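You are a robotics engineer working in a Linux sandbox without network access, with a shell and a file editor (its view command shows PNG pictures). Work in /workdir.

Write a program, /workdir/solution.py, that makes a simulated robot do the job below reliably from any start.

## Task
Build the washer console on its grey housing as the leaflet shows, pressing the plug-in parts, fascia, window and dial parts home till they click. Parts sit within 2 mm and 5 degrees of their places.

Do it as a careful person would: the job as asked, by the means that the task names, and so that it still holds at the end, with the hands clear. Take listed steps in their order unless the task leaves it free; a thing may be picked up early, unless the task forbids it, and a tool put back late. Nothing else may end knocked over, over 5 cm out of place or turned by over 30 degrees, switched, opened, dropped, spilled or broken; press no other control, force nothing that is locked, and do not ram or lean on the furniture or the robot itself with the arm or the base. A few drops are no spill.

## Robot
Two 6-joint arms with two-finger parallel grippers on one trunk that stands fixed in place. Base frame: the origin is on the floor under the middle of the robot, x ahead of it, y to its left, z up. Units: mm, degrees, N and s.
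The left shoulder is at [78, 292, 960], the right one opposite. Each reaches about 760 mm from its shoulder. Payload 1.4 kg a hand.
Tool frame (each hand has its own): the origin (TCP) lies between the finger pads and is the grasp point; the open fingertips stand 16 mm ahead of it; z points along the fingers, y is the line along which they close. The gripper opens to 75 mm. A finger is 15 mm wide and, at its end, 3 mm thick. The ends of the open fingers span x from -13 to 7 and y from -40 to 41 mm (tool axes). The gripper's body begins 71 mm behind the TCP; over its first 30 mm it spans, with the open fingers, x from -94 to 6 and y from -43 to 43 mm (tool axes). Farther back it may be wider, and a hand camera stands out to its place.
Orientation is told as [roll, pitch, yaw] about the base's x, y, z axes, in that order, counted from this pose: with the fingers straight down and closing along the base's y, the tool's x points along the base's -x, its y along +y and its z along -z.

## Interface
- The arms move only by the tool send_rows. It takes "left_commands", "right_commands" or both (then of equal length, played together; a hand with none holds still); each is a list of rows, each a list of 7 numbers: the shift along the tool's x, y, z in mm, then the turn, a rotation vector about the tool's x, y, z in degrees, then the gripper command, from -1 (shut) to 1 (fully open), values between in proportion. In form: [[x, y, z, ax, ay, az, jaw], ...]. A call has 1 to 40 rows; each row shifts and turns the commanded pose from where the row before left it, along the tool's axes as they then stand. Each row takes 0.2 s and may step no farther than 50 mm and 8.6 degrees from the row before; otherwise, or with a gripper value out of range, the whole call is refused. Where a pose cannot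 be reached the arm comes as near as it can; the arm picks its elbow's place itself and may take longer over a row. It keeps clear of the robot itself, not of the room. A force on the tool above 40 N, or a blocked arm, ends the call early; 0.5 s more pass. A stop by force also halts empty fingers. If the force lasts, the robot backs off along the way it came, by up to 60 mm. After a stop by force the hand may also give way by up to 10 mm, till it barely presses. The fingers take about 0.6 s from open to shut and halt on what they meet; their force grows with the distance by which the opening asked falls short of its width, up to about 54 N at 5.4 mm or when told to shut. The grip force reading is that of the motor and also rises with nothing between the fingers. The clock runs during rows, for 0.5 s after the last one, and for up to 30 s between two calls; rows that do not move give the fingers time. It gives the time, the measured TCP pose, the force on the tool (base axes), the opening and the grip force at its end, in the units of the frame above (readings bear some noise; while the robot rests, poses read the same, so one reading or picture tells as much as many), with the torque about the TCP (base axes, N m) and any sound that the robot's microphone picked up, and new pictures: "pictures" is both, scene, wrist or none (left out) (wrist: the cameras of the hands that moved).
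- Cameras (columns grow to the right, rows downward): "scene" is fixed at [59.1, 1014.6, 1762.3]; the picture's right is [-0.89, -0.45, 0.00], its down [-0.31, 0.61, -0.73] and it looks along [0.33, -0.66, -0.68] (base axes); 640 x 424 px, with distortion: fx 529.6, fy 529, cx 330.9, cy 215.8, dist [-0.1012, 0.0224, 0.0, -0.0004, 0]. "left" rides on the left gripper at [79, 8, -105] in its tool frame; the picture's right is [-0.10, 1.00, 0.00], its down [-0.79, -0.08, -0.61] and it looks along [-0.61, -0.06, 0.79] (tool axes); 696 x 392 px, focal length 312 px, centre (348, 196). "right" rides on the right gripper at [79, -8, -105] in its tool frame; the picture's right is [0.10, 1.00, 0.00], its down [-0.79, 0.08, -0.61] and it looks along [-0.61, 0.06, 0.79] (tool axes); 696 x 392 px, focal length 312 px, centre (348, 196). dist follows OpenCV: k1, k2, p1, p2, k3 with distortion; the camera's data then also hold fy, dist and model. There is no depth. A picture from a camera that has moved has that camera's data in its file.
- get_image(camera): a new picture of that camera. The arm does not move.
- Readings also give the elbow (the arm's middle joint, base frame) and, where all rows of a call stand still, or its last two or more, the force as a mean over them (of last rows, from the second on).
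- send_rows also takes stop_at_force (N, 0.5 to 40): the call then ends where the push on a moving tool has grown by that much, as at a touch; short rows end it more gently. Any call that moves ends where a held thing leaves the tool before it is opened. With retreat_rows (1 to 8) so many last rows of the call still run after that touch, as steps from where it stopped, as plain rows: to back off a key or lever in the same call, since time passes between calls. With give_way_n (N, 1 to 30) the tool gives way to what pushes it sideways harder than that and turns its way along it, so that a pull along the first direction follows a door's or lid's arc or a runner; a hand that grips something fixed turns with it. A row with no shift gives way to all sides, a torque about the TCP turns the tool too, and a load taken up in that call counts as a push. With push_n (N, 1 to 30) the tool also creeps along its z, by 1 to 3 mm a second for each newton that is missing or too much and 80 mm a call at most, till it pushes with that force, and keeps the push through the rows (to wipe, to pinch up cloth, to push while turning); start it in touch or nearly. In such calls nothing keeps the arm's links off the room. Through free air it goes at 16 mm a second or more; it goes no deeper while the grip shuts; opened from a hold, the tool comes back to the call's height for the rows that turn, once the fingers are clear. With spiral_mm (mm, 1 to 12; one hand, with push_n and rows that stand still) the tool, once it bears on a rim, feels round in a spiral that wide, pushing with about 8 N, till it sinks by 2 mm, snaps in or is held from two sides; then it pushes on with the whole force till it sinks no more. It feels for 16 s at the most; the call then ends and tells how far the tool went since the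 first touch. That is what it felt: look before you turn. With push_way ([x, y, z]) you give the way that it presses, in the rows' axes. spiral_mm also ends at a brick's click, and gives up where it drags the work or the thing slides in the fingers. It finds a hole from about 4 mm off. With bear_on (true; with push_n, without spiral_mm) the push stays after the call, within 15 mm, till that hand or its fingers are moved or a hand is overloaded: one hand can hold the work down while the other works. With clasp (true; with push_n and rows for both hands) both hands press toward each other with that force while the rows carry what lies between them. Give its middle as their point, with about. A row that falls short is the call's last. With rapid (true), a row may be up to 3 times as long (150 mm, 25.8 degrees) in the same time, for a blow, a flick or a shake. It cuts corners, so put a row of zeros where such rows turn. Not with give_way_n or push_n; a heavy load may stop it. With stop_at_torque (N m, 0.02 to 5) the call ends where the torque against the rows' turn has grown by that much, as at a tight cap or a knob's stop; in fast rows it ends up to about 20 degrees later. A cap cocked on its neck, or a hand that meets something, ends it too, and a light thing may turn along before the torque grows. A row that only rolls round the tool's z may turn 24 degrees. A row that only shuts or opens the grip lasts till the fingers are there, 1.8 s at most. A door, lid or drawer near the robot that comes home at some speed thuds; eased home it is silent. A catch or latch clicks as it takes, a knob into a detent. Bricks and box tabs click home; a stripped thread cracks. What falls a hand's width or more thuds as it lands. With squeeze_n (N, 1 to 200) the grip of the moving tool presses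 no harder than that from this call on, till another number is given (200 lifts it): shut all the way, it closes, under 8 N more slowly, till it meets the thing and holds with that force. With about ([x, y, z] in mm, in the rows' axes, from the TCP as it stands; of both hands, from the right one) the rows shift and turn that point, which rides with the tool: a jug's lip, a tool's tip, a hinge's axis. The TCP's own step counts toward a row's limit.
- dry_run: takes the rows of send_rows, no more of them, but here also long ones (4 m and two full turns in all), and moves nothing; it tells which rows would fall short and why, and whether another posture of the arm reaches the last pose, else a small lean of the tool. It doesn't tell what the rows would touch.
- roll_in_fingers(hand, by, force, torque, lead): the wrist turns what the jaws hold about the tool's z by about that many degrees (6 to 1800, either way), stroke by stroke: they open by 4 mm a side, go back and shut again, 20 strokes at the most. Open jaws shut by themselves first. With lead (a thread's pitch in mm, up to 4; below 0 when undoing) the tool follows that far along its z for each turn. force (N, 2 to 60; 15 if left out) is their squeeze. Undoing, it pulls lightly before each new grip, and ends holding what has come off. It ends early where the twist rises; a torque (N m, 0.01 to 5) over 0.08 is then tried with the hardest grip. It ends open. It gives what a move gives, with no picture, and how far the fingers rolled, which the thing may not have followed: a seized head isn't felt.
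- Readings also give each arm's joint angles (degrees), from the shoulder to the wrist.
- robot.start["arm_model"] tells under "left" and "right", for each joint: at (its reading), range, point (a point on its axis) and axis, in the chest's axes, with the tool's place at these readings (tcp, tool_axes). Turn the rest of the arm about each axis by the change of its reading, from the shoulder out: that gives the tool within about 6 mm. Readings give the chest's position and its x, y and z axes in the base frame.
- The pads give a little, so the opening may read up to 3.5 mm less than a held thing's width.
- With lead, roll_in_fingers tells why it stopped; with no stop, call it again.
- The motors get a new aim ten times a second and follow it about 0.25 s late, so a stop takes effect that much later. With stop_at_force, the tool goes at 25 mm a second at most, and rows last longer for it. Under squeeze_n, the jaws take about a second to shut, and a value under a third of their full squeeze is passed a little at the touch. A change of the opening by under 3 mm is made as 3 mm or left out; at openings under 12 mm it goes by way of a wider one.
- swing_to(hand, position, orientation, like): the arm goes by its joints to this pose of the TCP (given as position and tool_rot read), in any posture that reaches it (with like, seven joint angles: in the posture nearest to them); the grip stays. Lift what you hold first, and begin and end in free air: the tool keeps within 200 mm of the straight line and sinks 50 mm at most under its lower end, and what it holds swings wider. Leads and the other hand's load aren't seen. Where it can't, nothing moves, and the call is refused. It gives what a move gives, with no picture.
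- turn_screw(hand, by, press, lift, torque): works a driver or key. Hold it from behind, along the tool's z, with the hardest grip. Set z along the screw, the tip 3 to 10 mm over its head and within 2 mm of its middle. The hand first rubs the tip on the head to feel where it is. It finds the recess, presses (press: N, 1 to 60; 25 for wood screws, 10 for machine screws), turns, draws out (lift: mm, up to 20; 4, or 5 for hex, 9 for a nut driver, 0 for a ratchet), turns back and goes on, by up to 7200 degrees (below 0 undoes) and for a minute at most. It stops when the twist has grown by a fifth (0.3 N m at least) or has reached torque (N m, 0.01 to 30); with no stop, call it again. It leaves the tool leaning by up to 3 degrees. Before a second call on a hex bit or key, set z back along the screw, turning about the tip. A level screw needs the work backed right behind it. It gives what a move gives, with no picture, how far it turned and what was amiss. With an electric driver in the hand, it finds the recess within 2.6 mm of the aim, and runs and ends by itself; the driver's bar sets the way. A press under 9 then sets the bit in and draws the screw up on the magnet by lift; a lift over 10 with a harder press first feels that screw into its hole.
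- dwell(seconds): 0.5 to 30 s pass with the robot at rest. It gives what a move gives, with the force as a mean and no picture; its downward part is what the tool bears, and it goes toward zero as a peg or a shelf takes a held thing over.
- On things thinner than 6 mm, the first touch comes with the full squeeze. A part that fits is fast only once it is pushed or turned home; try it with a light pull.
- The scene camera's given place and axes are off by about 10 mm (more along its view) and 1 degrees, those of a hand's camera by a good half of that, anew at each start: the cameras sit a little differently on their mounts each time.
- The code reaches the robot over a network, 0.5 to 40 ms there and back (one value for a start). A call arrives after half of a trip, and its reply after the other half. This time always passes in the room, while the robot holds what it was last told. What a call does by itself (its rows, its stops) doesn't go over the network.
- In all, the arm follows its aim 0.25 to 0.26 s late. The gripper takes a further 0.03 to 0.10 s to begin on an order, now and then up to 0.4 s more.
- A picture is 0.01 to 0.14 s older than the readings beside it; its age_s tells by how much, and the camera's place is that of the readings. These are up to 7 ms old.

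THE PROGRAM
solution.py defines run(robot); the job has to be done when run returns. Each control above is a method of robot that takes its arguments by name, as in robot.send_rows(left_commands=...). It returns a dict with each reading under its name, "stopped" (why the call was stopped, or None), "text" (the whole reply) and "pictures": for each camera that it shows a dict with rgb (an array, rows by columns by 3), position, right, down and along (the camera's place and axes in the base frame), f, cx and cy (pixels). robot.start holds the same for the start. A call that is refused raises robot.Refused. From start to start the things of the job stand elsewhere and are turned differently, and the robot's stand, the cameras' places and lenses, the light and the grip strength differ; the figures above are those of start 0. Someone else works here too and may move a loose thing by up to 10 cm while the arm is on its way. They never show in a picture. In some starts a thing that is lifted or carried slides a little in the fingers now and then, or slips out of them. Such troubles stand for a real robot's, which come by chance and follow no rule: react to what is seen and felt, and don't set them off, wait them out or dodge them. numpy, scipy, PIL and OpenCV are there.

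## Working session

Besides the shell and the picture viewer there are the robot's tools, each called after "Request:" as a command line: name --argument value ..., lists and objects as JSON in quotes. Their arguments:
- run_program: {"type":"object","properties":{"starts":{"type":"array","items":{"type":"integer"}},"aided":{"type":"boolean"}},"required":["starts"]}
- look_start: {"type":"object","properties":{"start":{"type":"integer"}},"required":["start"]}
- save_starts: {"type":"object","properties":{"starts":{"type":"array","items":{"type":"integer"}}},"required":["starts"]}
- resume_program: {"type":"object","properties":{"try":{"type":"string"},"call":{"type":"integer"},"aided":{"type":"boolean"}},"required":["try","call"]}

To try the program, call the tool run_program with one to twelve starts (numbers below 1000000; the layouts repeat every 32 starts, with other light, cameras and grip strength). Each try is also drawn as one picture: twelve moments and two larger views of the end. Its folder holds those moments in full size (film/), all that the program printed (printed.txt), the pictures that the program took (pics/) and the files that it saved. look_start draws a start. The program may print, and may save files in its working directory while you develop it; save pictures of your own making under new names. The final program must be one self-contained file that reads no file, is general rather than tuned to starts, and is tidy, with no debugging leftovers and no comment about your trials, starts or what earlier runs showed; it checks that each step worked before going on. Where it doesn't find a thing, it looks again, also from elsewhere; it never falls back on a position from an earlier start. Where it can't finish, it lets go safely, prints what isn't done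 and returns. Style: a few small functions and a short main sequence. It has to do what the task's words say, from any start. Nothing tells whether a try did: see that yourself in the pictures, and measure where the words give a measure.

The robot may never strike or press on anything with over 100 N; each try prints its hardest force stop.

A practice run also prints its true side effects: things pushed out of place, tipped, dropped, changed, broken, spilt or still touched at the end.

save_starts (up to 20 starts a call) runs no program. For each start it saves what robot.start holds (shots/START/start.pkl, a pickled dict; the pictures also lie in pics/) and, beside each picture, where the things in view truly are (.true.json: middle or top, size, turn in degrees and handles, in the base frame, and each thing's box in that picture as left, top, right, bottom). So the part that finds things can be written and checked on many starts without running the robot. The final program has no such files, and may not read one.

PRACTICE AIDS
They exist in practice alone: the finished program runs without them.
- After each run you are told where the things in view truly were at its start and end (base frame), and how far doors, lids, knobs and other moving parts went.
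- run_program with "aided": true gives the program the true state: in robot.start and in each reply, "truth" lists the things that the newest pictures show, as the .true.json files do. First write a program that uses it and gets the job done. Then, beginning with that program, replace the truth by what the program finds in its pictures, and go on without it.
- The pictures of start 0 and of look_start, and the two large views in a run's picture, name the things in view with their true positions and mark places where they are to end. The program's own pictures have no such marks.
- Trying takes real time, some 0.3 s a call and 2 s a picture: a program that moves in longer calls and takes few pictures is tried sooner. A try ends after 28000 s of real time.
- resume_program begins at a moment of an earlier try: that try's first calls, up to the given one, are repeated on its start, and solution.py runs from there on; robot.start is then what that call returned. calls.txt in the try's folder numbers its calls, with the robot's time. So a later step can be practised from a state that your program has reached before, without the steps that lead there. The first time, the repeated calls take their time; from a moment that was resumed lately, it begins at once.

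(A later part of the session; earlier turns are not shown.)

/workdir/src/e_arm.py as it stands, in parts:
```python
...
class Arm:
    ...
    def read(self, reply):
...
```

View /workdir/v/a.png

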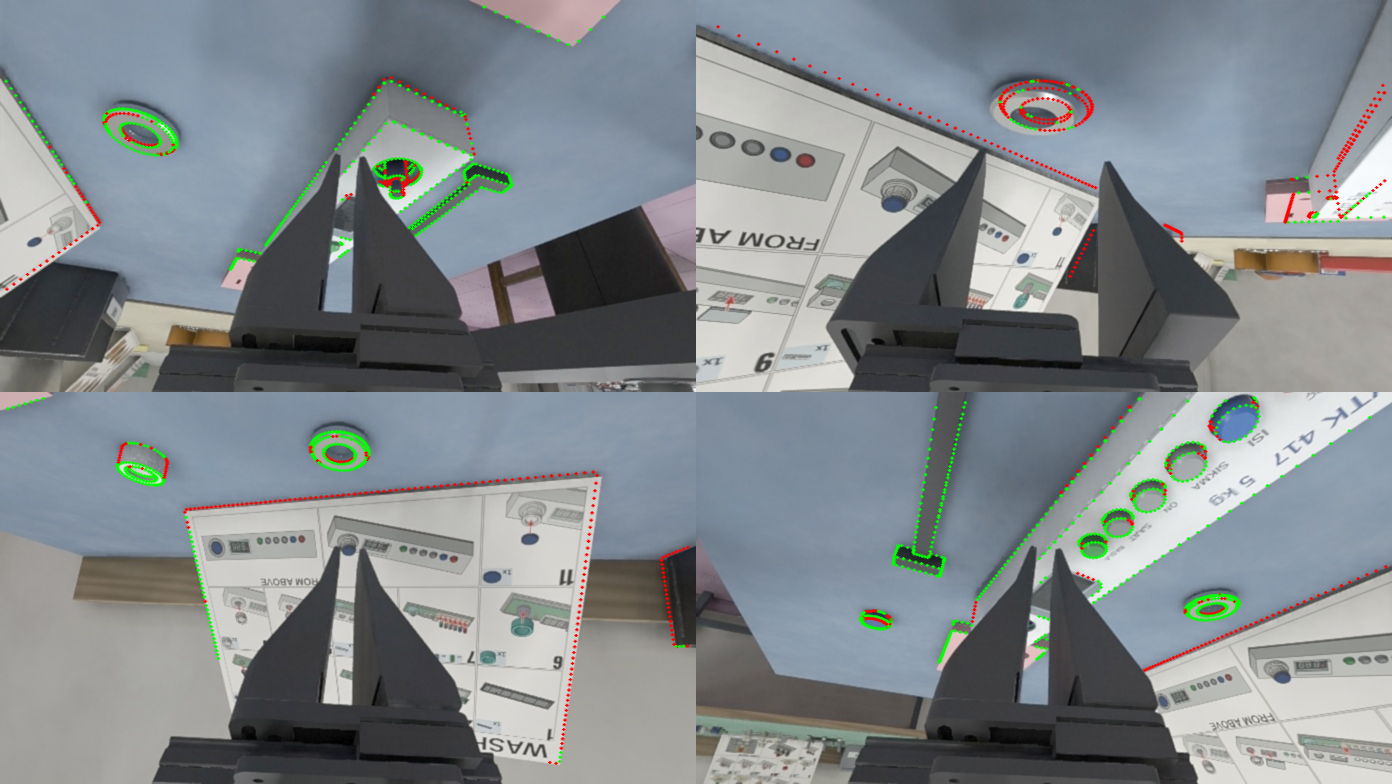

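```bash
cd /workdir; cat src/[a-z]_*.py > /tmp/all.py; awk '{n=length($0); if(n>120)a++; if(n>130)b++; if(n>140)c++} END{print a,b,c}' /tmp/all.py; cat > dev/unused.py <<'E'
import ast,re,collections,glob
s=''.join(open(f).read() for f in sorted(glob.glob('/workdir/src/[a-z]_*.py'))); t=ast.parse(s)
loads=collections.Counter(n.id for n in ast.walk(t) if isinstance(n,ast.Name) and isinstance(n.ctx,ast.Load))
aloads=collections.Counter(n.attr for n in ast.walk(t) if isinstance(n,ast.Attribute) and isinstance(n.ctx,ast.Load))
top=set()
for n in t.body:
    names=[n.name] if isinstance(n,(ast.FunctionDef,ast.ClassDef)) else [x.id for x in ast.walk(n) if isinstance(x,ast.Name) and isinstance(x.ctx,ast.Store)] if isinstance(n,ast.Assign) else [a.asname or a.name for a in n.names] if isinstance(n,(ast.Import,ast.ImportFrom)) else []
    top|=set(names)
    for x in names:
        if not loads[x] and x!='run': print('unused',x)
    if isinstance(n,ast.ClassDef):
        for m in n.body:
            if isinstance(m,ast.FunctionDef) and not aloads[m.name] and m.name!='__init__': print('unused method',n.name,m.name)
for a in {n.attr for n in ast.walk(t) if isinstance(n,ast.Attribute) and isinstance(n.ctx,ast.Store)}:
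    if not aloads[a]: print('unused attr',a)
for f in ast.walk(t):
    if isinstance(f,ast.FunctionDef):
        st={n.id for n in ast.walk(f) if isinstance(n,ast.Name) and isinstance(n.ctx,ast.Store)}|{a.arg for a in f.args.args}
        ld={n.id for n in ast.walk(f) if isinstance(n,ast.Name) and isinstance(n.ctx,ast.Load)}
        for x in st-ld-{'_','self'}: print('unused local',f.name,x)
        for x in st&top: print('shadows',f.name,x)
        if f.end_lineno-f.lineno>24: print('long',f.name,f.end_lineno-f.lineno+1)
E
python3 dev/unused.py; awk 'length($0)>130 {print FILENAME": "FNR": "$0}' src/[a-z]_*.py
```

```text
66 28 7
unused angle
unused wrap
unused attr measured_at
unused attr force
shadows shift x
shadows shift y
shadows turn i
shadows box colour
shadows box z1
shadows box i
shadows box z0
shadows box x
shadows box y
shadows disc colour
shadows disc z1
shadows disc z0
shadows disc across
shadows disc x
shadows disc y
shadows hull i
shadows hull colour
shadows cone colour
shadows cone z1
shadows cone i
shadows cone z0
shadows cone across
shadows cast colour
shadows socket x
shadows socket y
shadows tube z0
shadows tube colour
shadows tube z1
shadows board_solids x
shadows board_solids y
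shadows housing_solids x
shadows fascia_solids y
shadows fascia_solids x
shadows frame_solids x
shadows display_solids y
shadows display_solids x
shadows plug_in colour
shadows key colour
shadows wedge x
shadows wedge y
shadows wedge colour
shadows finger_solids x
shadows finger_solids y
shadows finger_points i
shadows finger_points y
shadows finger_points x
shadows table_colour hue
shadows fit step
shadows snap x
shadows snap y
shadows joints across
shadows joints y
shadows joints x
shadows between i
shadows between step
shadows heights x
shadows heights y
shadows grasps x
shadows grasps y
shadows ways_to_hold i
shadows free_poses i
shadows free_poses y
shadows free_poses x
shadows pinches leaning
shadows pinches y
shadows pinches x
shadows way_to_poke leaning
shadows way_to_drag leaning
shadows way_to_drag step
shadows hand_pose leaning
shadows clear_route step
shadows viewpoints across
shadows viewpoints leaning
shadows viewpoints y
shadows viewpoints x
long observe 27
shadows blobs i
shadows align step
shadows candidates colour
shadows turn_by_pin x
shadows turn_by_pin y
shadows best_pose i
shadows best_pose y
shadows best_pose x
long best_pose 27
shadows leaning y
shadows leaning x
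shadows search_once name
shadows search name
shadows survey leaning
shadows survey name
shadows sweep y
shadows sweep x
shadows check_load x
shadows lower heights
long fit_in 30
shadows install name
shadows run step
shadows __init__ disc
shadows __init__ colour
shadows _rims x
shadows _rims y
shadows edges x
shadows edges y
shadows __init__ x
shadows __init__ y
shadows __init__ colour
shadows __init__ name
shadows __init__ colour
shadows keep name
shadows measure merit
shadows met_at across
shadows nudge step
shadows send step
shadows move step
shadows shake i
shadows named name
shadows tools step
shadows nudge step
shadows motions i
shadows motions step
shadows add colour
shadows gain colour
shadows match colour
src/c_parts.py: 31:     def __init__(self, solids, colour, turns=1, rests=((0, 0),), grips=(), entry=0, loose=0, rough=False, lifts=(0,), vague=1, falls=()):
src/c_parts.py: 100:     return Kind([disc(0, 0, 13.5, 0, 28.4, colour)], colour, ROUND, ((0, 0), (90, 0)), [(0, 0, 24, 14, 0, 4), (0, 0, 22, 14, 0, 2)], 10, 3)
src/f_plan.py: 130:     cost = np.hstack([(awkwardness(arm, relief, tools, openings, lift) + (lean(tools) / 90) ** 2).reshape(count, -1) for arm in arms])
src/f_plan.py: 151:     return np.vstack([poses @ turn(2, yaw) for yaw in np.linspace(0, 360, part.kind.turns if abs(part.pose[2, 2]) > 0.98 else 1, endpoint=False)])
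src/f_plan.py: 161:         tool = shift(*middle) @ turn(2, heading(part.pose[:3, 0]) + yaw) @ turn(0, roll) @ turn(1, -leaning) @ DOWN @ shift(-1, 0, -16)
src/f_plan.py: 223:     cost = np.array([awkwardness(arm, relief, tools, np.full(len(tools), opening)) + (lean(tools) / 60) ** 2 for arm in world.arms])
src/f_plan.py: 240:     cost = awkwardness(arm, relief, tools, np.full(len(tools), 6), 30, gripping=False) - ways[:, 0] / 8 + np.abs(ways[:, 2:]).sum(1) / 300
src/f_plan.py: 247:             total = cost + np.max([awkwardness(arm, relief, step @ tools, np.full(len(tools), 6), 30, gripping=False) for step in steps], axis=0)
src/f_plan.py: 275:     if np.min(relief.room(lifted[2:-2], points, 6 - slack // 2), initial=99) < 4 or leeway(arm, lifted[2:]).min(initial=0) < -6 - slack:
src/f_plan.py: 315:     eyes = point + np.array([(out * np.cos(a), out * np.sin(a), up) for a in np.radians(range(0, 360, 15)) for out in outs for up in ups])
src/f_plan.py: 316:     stances = [hand_pose((0, 0, 0), yaw, leaning) @ shift(*-arm.mount[:3, 3]) for yaw in range(-36, 37, 12) for leaning in range(-20, 51, 10)]
src/f_plan.py: 321:     fair = np.flatnonzero((across < 0.8) & (down > -0.42) & (down < np.clip(across - 0.35, -0.15, 0.3)) & (leeway(arm, poses) > 6))
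src/f_plan.py: 333:     bodies += [Body(finger_solids(holder.width) + PALM, raised(work, part.kind.entry)), Body(part.solids, raised(place, part.kind.entry))]
src/g_see.py: 101:     near = [body for body in others if not isinstance(body, Thing) or length(body.middle() - thing.middle()) < body.kind.radius + 80]
src/i_find.py: 43:         return (sample(self.odd, at) - (0 if colour is None else unlike(sample(self.view.hues, at), colour, vague))) * shown, shown
src/i_find.py: 61:         return np.array(self.gain(self.eye + rays[on] * depth[on, None] + shifts[:, None], colour[on], thing.kind.vague)) @ area[on]
src/i_find.py: 81:     offsets, yaws, fits = np.dstack(np.meshgrid(span, span, indexing="ij")), np.arange(0, 180, 3 if kind.large else 20 if long > wide + 15 else 180), []
src/i_find.py: 133:     around = place + UP * min(kind.height, 12) + np.array([(x, y, 0) for x in (-0.6, 0, 0.6) for y in (-0.6, 0, 0.6)]) * kind.radius
src/i_find.py: 138:         yaws = np.arange(0, 360 / (kind.turns if abs(rest[2, 2]) > 0.98 else 1), 180 if kind.large else 10 if kind.radius > 25 else 20)
src/i_find.py: 161:     return poor and bool(thing.kind.grips) and min(other.distance(apply(thing.pose, thing.kind.surface)).min() for other in known) < 6
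src/i_find.py: 172:         guess = Thing(thing.name, resting(relief, Thing(thing.name, frame @ twist(np.r_[0, 0, 0, tilt]) @ inv(frame) @ thing.pose)))
src/i_find.py: 191:             for cell, yaw in candidates(scans, thing.kind, floor + (lift + thing.kind.level) * UP, usable, counts[thing.name] + 3, by_colour)]
src/i_find.py: 227:     grid = np.dstack([*np.meshgrid(*[np.arange(0, n, 4) + c for n, c in zip(CELLS, CORNER)], indexing="ij"), np.full(CELLS // 4, TABLE)])
src/i_find.py: 232:     table = cv2.fillConvexPoly(np.zeros_like(bare), cv2.boxPoints(cv2.minAreaRect(wide[:, ::-1].astype(np.int32))).astype(np.int32), 1)
src/i_find.py: 240:         frees = [Flaws(arm, views) for arm in world.arms] + [Free([thing], lying_doubt(thing) * [8, 8, 1, 1, 1, 8], shift(*thing.middle())) for thing in things]
src/j_look.py: 22:                 travel(world, arm, shift(60, 300 * arm.sign) @ turn(2, way * arm.sign) @ hand_pose((out, 0, z), yaw * arm.sign, leaning))
src/j_look.py: 104:     """Finds a thing anew, with all that is built onto it: where it was, farther off, anywhere, or by a close look at likely places."""
src/j_look.py: 128:     if shown and edges + max(share, edges / 2) < 0.7 * 0.8 ** thing.alarms or thing.kind.long and thing.alarms < 2 and slid(outlines, thing):
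```

```bash
cd /workdir; cp -r src dev/src4; awk 'length($0)>120 && length($0)<=130 {print FILENAME": "FNR": "$0}' src/[a-z]_*.py | cut -c5-; cat dev/trace.py | sed -n 80,140p | cut -c1-220
```

```text
b_solid.py: 80:                      [(a + by, b + by) for a, b in self.lines], tuple(self.colour), [hole.moved(by) for hole in self.holes],
b_solid.py: 111:     corners = [apply(turn(2, yaw), (across / 2, 0, z)) for yaw in range(0, 360, 15) for across, z in ((below, z0), (above, z1))]
c_parts.py: 110:     "board": Kind(board_solids(), GREEN, grips=[(5, 12.4, 15, 21.5, 0, 7), (5, 12.4, 15, 18, 90, 7)], entry=11, lifts=(0, 12),
c_parts.py: 116:                    ((0, 0), (90, 0), (180, 0)), [(0, 0, 11.5, 14, 0, 4), (0, 0, 11.5, 14, 0, 2), (0, 0, 9, 14, 0, 2)], 5.3),
c_parts.py: 118:                     [(0, 0, 12, 50, 0, 4), (0, 0, 12, 50, 0, 2), (0, 0, 12, 24, 90, 4), (0, 0, 12, 24, 90, 2)], 6, vague=1.5),
c_parts.py: 126:     "window": Kind([box(0, 0, 57.7, 33.4, 3, 8.4, HAZY), hull(box(0, 0, 52.4, 27.9, 0, 3).corners, [], SMOKED)], DARK, 2,
c_parts.py: 133:     "cap": Kind([disc(0, 0, 29.2, 3, 8.7, NAVY), disc(0, 0, 21, 0, 3, NAVY), cone(29.2, 26, 8.7, 10.5, NAVY)], NAVY, ROUND,
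c_parts.py: 142:     "board rest": Kind([box(0, 0, 169, 12, 0, 4, DARK)] + [box(x, 0, 11.6, 35.4, 0, 11.4, DARK) for x in (-90, 90)], DARK, 2),
c_parts.py: 144:     "bin": Kind([box(0, 0, 230, 150, 0, 124, DARK), box(-115, 0, 2, 107, 34, 60, (255, 255, 255))], BLACK, rough=True, vague=2.2),
d_view.py: 203:                 J, M = np.c_[gradient, np.radians(np.cross(points, gradient))], motion[outline.body] - motion[outline.view]
e_arm.py: 143:         aims = [aim for a, b in itertools.pairwise([self.aim, *map(self.as_told, poses)]) for aim in between(a, b, 38, 7.6)]
f_plan.py: 44:             at = points.astype(np.float32) @ some[:, :3, :3].transpose(0, 2, 1).astype(np.float32) + some[:, None, :3, 3]
f_plan.py: 50:     """How many degrees the joints keep from their ends. The arm's spare reach and the wrist's way to the body count too."""
f_plan.py: 73:         cramped = 0.3 * (relief.room(poses[some], close, 3) < 0.5) + 0.3 * np.exp(-tips.clip(0) / 1.5) + np.exp(-rest.clip(0) / 6)
f_plan.py: 76:         cost[some] = np.where((tips > -1.5) & (rest > 0), cramped + blind + barely + 0.5 * np.exp(-spare[chosen] / 8), np.inf)
f_plan.py: 182:     clear = (pair for pair in ranked if part.distance(apply(tools[pair[1]], hand_points(openings[pair[1]])[0])).min() > 0.5)
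f_plan.py: 193:     """The first move on the best way to `goal`, if any: straight there, or to a bare spot where the part is taken anew."""
f_plan.py: 231:     """The arm and its poses, if any, with which the shut fingers rest on a part and draw it over the table to a better spot."""
f_plan.py: 236:     ways = np.array(list(itertools.product((8, 5, 2, -3, -8, -14), range(-20, 21, 10), range(0, 75, 5), range(-90, 91, 15))))
f_plan.py: 245:         if (world.table[cell_of(middle + 1.4 * pull)] and relief.room(steps @ part.pose, part.kind.surface, 1).min() > -1
f_plan.py: 277:     return [lifted[0]] * 2 * int(lift[0] > 0) + [*lifted[:-1:3]] + [lifted[-1]] * (1 + 2 * int(lift[-1] > 0)) + [stations[-1]]
f_plan.py: 317:     poses = (np.array([shift(*eye) @ turn(2, heading(point - eye)) for eye in eyes])[:, None] @ stances).reshape(-1, 4, 4)
f_plan.py: 329:     """Poses from which `arm` sees well, from the side, how the other arm's load meets its place. The best come first."""
g_see.py: 110:     """Fits a thing to the arms' last views from each guess, and keeps the best, favouring the first. Gives its support."""
h_calib.py: 59:     alone = np.flatnonzero(view.shows(boxes[:, :2], 1) & view.shows(boxes[:, :2] + boxes[:, 2:4], 0) & (size > 11) & (far < 650))
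h_calib.py: 60:     return middles[alone], np.array([[*view.hues[labels == i].mean(0)[:2], np.log(size[i])] for i in alone]).reshape(-1, 3)
i_find.py: 18:         self.depth[widened(cv2.resize(hidden.reshape(self.depth[2::4, 2::4].shape).astype(np.uint8), view.size), 8) > 0] = 0
i_find.py: 36:                 odd[on > 0] = ndimage.minimum_filter(unlike(self.view.hues[part], colour, thing.kind.vague), 3)[on > 0] * 0.8
i_find.py: 109:     here, there = (fused(scans, apply(pose, pin), np.multiply(KEY_COLOURS["red"], 0.7))[0].clip(0).mean() for pose in poses)
i_find.py: 114:     """Fits a thing to the edges in the scans. Gives its score, from 0 to 1. Where it is expected, its colours count less."""
i_find.py: 170:     tilts = [apply(turn(2, way), (tilt, 0, 0)) * steepness for way in range(0, 360, 45) for tilt in (15, 35, 60)[:2 + large]]
i_find.py: 233:     world.table, world.bare = (np.kron(cells, np.ones((4, 4))) > 0 for cells in (cv2.erode(table, np.ones((5, 5))), bare & table))
j_look.py: 29:         search(world, [Scan(view, world.things) for view in views], [name for name in NAMES if KINDS[name].large == large], WHOLE)
j_look.py: 79:     return max((each for each in world.group(thing) if each is thing or each.kind.bulk > 5000), key=lambda each: each.middle()[2])
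j_look.py: 110:         fits = sightings(world, as_one(group), known, views, spot[:2] + np.array([[-1], [1]]) * (reach + radius) if up else WHOLE)
j_look.py: 126:     shown, edges = sum(len(outline.local) for outline in outlines if outline.body is thing) > 25, support(outlines, thing)
k_work.py: 130:             arm.press(host.pose @ seat @ inv(arm.in_hand), apply(host.pose @ seat, (*clicks, 0)), 24 if kind.loose else 31)
k_work.py: 178:     edges = best_guess(world, eyes, part, guesses, np.r_[1, 1, 1.5, np.full(3, 40 / part.kind.radius)], shift(*part.middle()))
    finally: P('    there edges',SUP,'share',EXPL,'moved',t.middle()-b)
wrap_fn('check_load',lambda r,b,w,e:P('    load',untwist(e[0].in_hand@inv(b)),'sup',support(r,e[0].held),'base',support(r,topmost(w,w.named('housing')[0])),'w',e[0].width),lambda w,e:e[0].in_hand.copy())
wrap_fn('call_watcher',lambda r,b,w,a,pl:P('    watcher',(r[1].tool()@r[1].mount)[:3,3]-pl[:3,3] if len(r)>1 else None))
wrap_fn('line_up',lambda r,b,w,e,pl,x:P('    lined',untwist(inv(pl())@e[0].held.pose)))
_misfit=misfit
def misfit(part,place):
    import sys
    r=_misfit(part,place); c=sys._getframe(1).f_code.co_name
    if c!='check_load' and r[0]<12: P('    misfit',c,r,untwist(inv(place)@part.pose))
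    return r
wrap_fn('best_guess',lambda r,b,w,arms,t,g,*a:P('    guess',r,untwist(inv(g[0])@t.pose)))
wrap_fn('pressing',before=lambda a,pose,pt,f:P(f'      press {f}',(a.tool()-pose)[:3,3],a.force),cls=Arm)
wrap_fn('press',lambda r,b,a,*x:P('    PRESS',r),cls=Arm)
wrap_fn('poke',lambda r,b,w,p,pt:(P('  POKED',r),NOTES.append(f'poke {p.name} {r}')))
wrap_fn('glide',lambda r,b,a,p:P('      glide',a.side[0],(a.told-a.aim)[:3,3],a.force) if length((a.told-a.aim)[:3,3])>12 or length(a.force)>7 else 0,cls=Arm)
wrap_fn('grip',lambda r,b,a,w,**k:P('    shut',a.width) if not w else 0,cls=Arm)
wrap_fn('recover',lambda r,b,w:P('  recovered'))
wrap_fn('put_aside',before=lambda w,a:P('  put aside',a.held.name))
WHY=[]
wrap_fn('route',lambda r,b,a,rel,*st:WHY.append('route' if r else 'none'))
wrap_fn('clear_route',before=lambda w,a,p,*x:(WHY.clear(),WHY.extend([a.tool()[:3,3].round(),p[:3,3].round(),w.other(a).tool()[:3,3].round()])))
_run=run
RESUME=None
def run(robot):
    spy=Spy(robot)
    try: _run(spy) if not RESUME else _resume(spy)
    finally: print(f'cpu {time.process_time():.0f} real {time.time()-T0:.0f} mem {resource.getrusage(0).ru_maxrss//1024};','; '.join(NOTES)[-700:])
def _resume(spy):
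    w=restore(spy,RESUME)
    for step in STEPS[sum(t.host is not None for t in w.things):][:UPTO]: install(w,*step)
    for a in w.arms: park(w,a)
```

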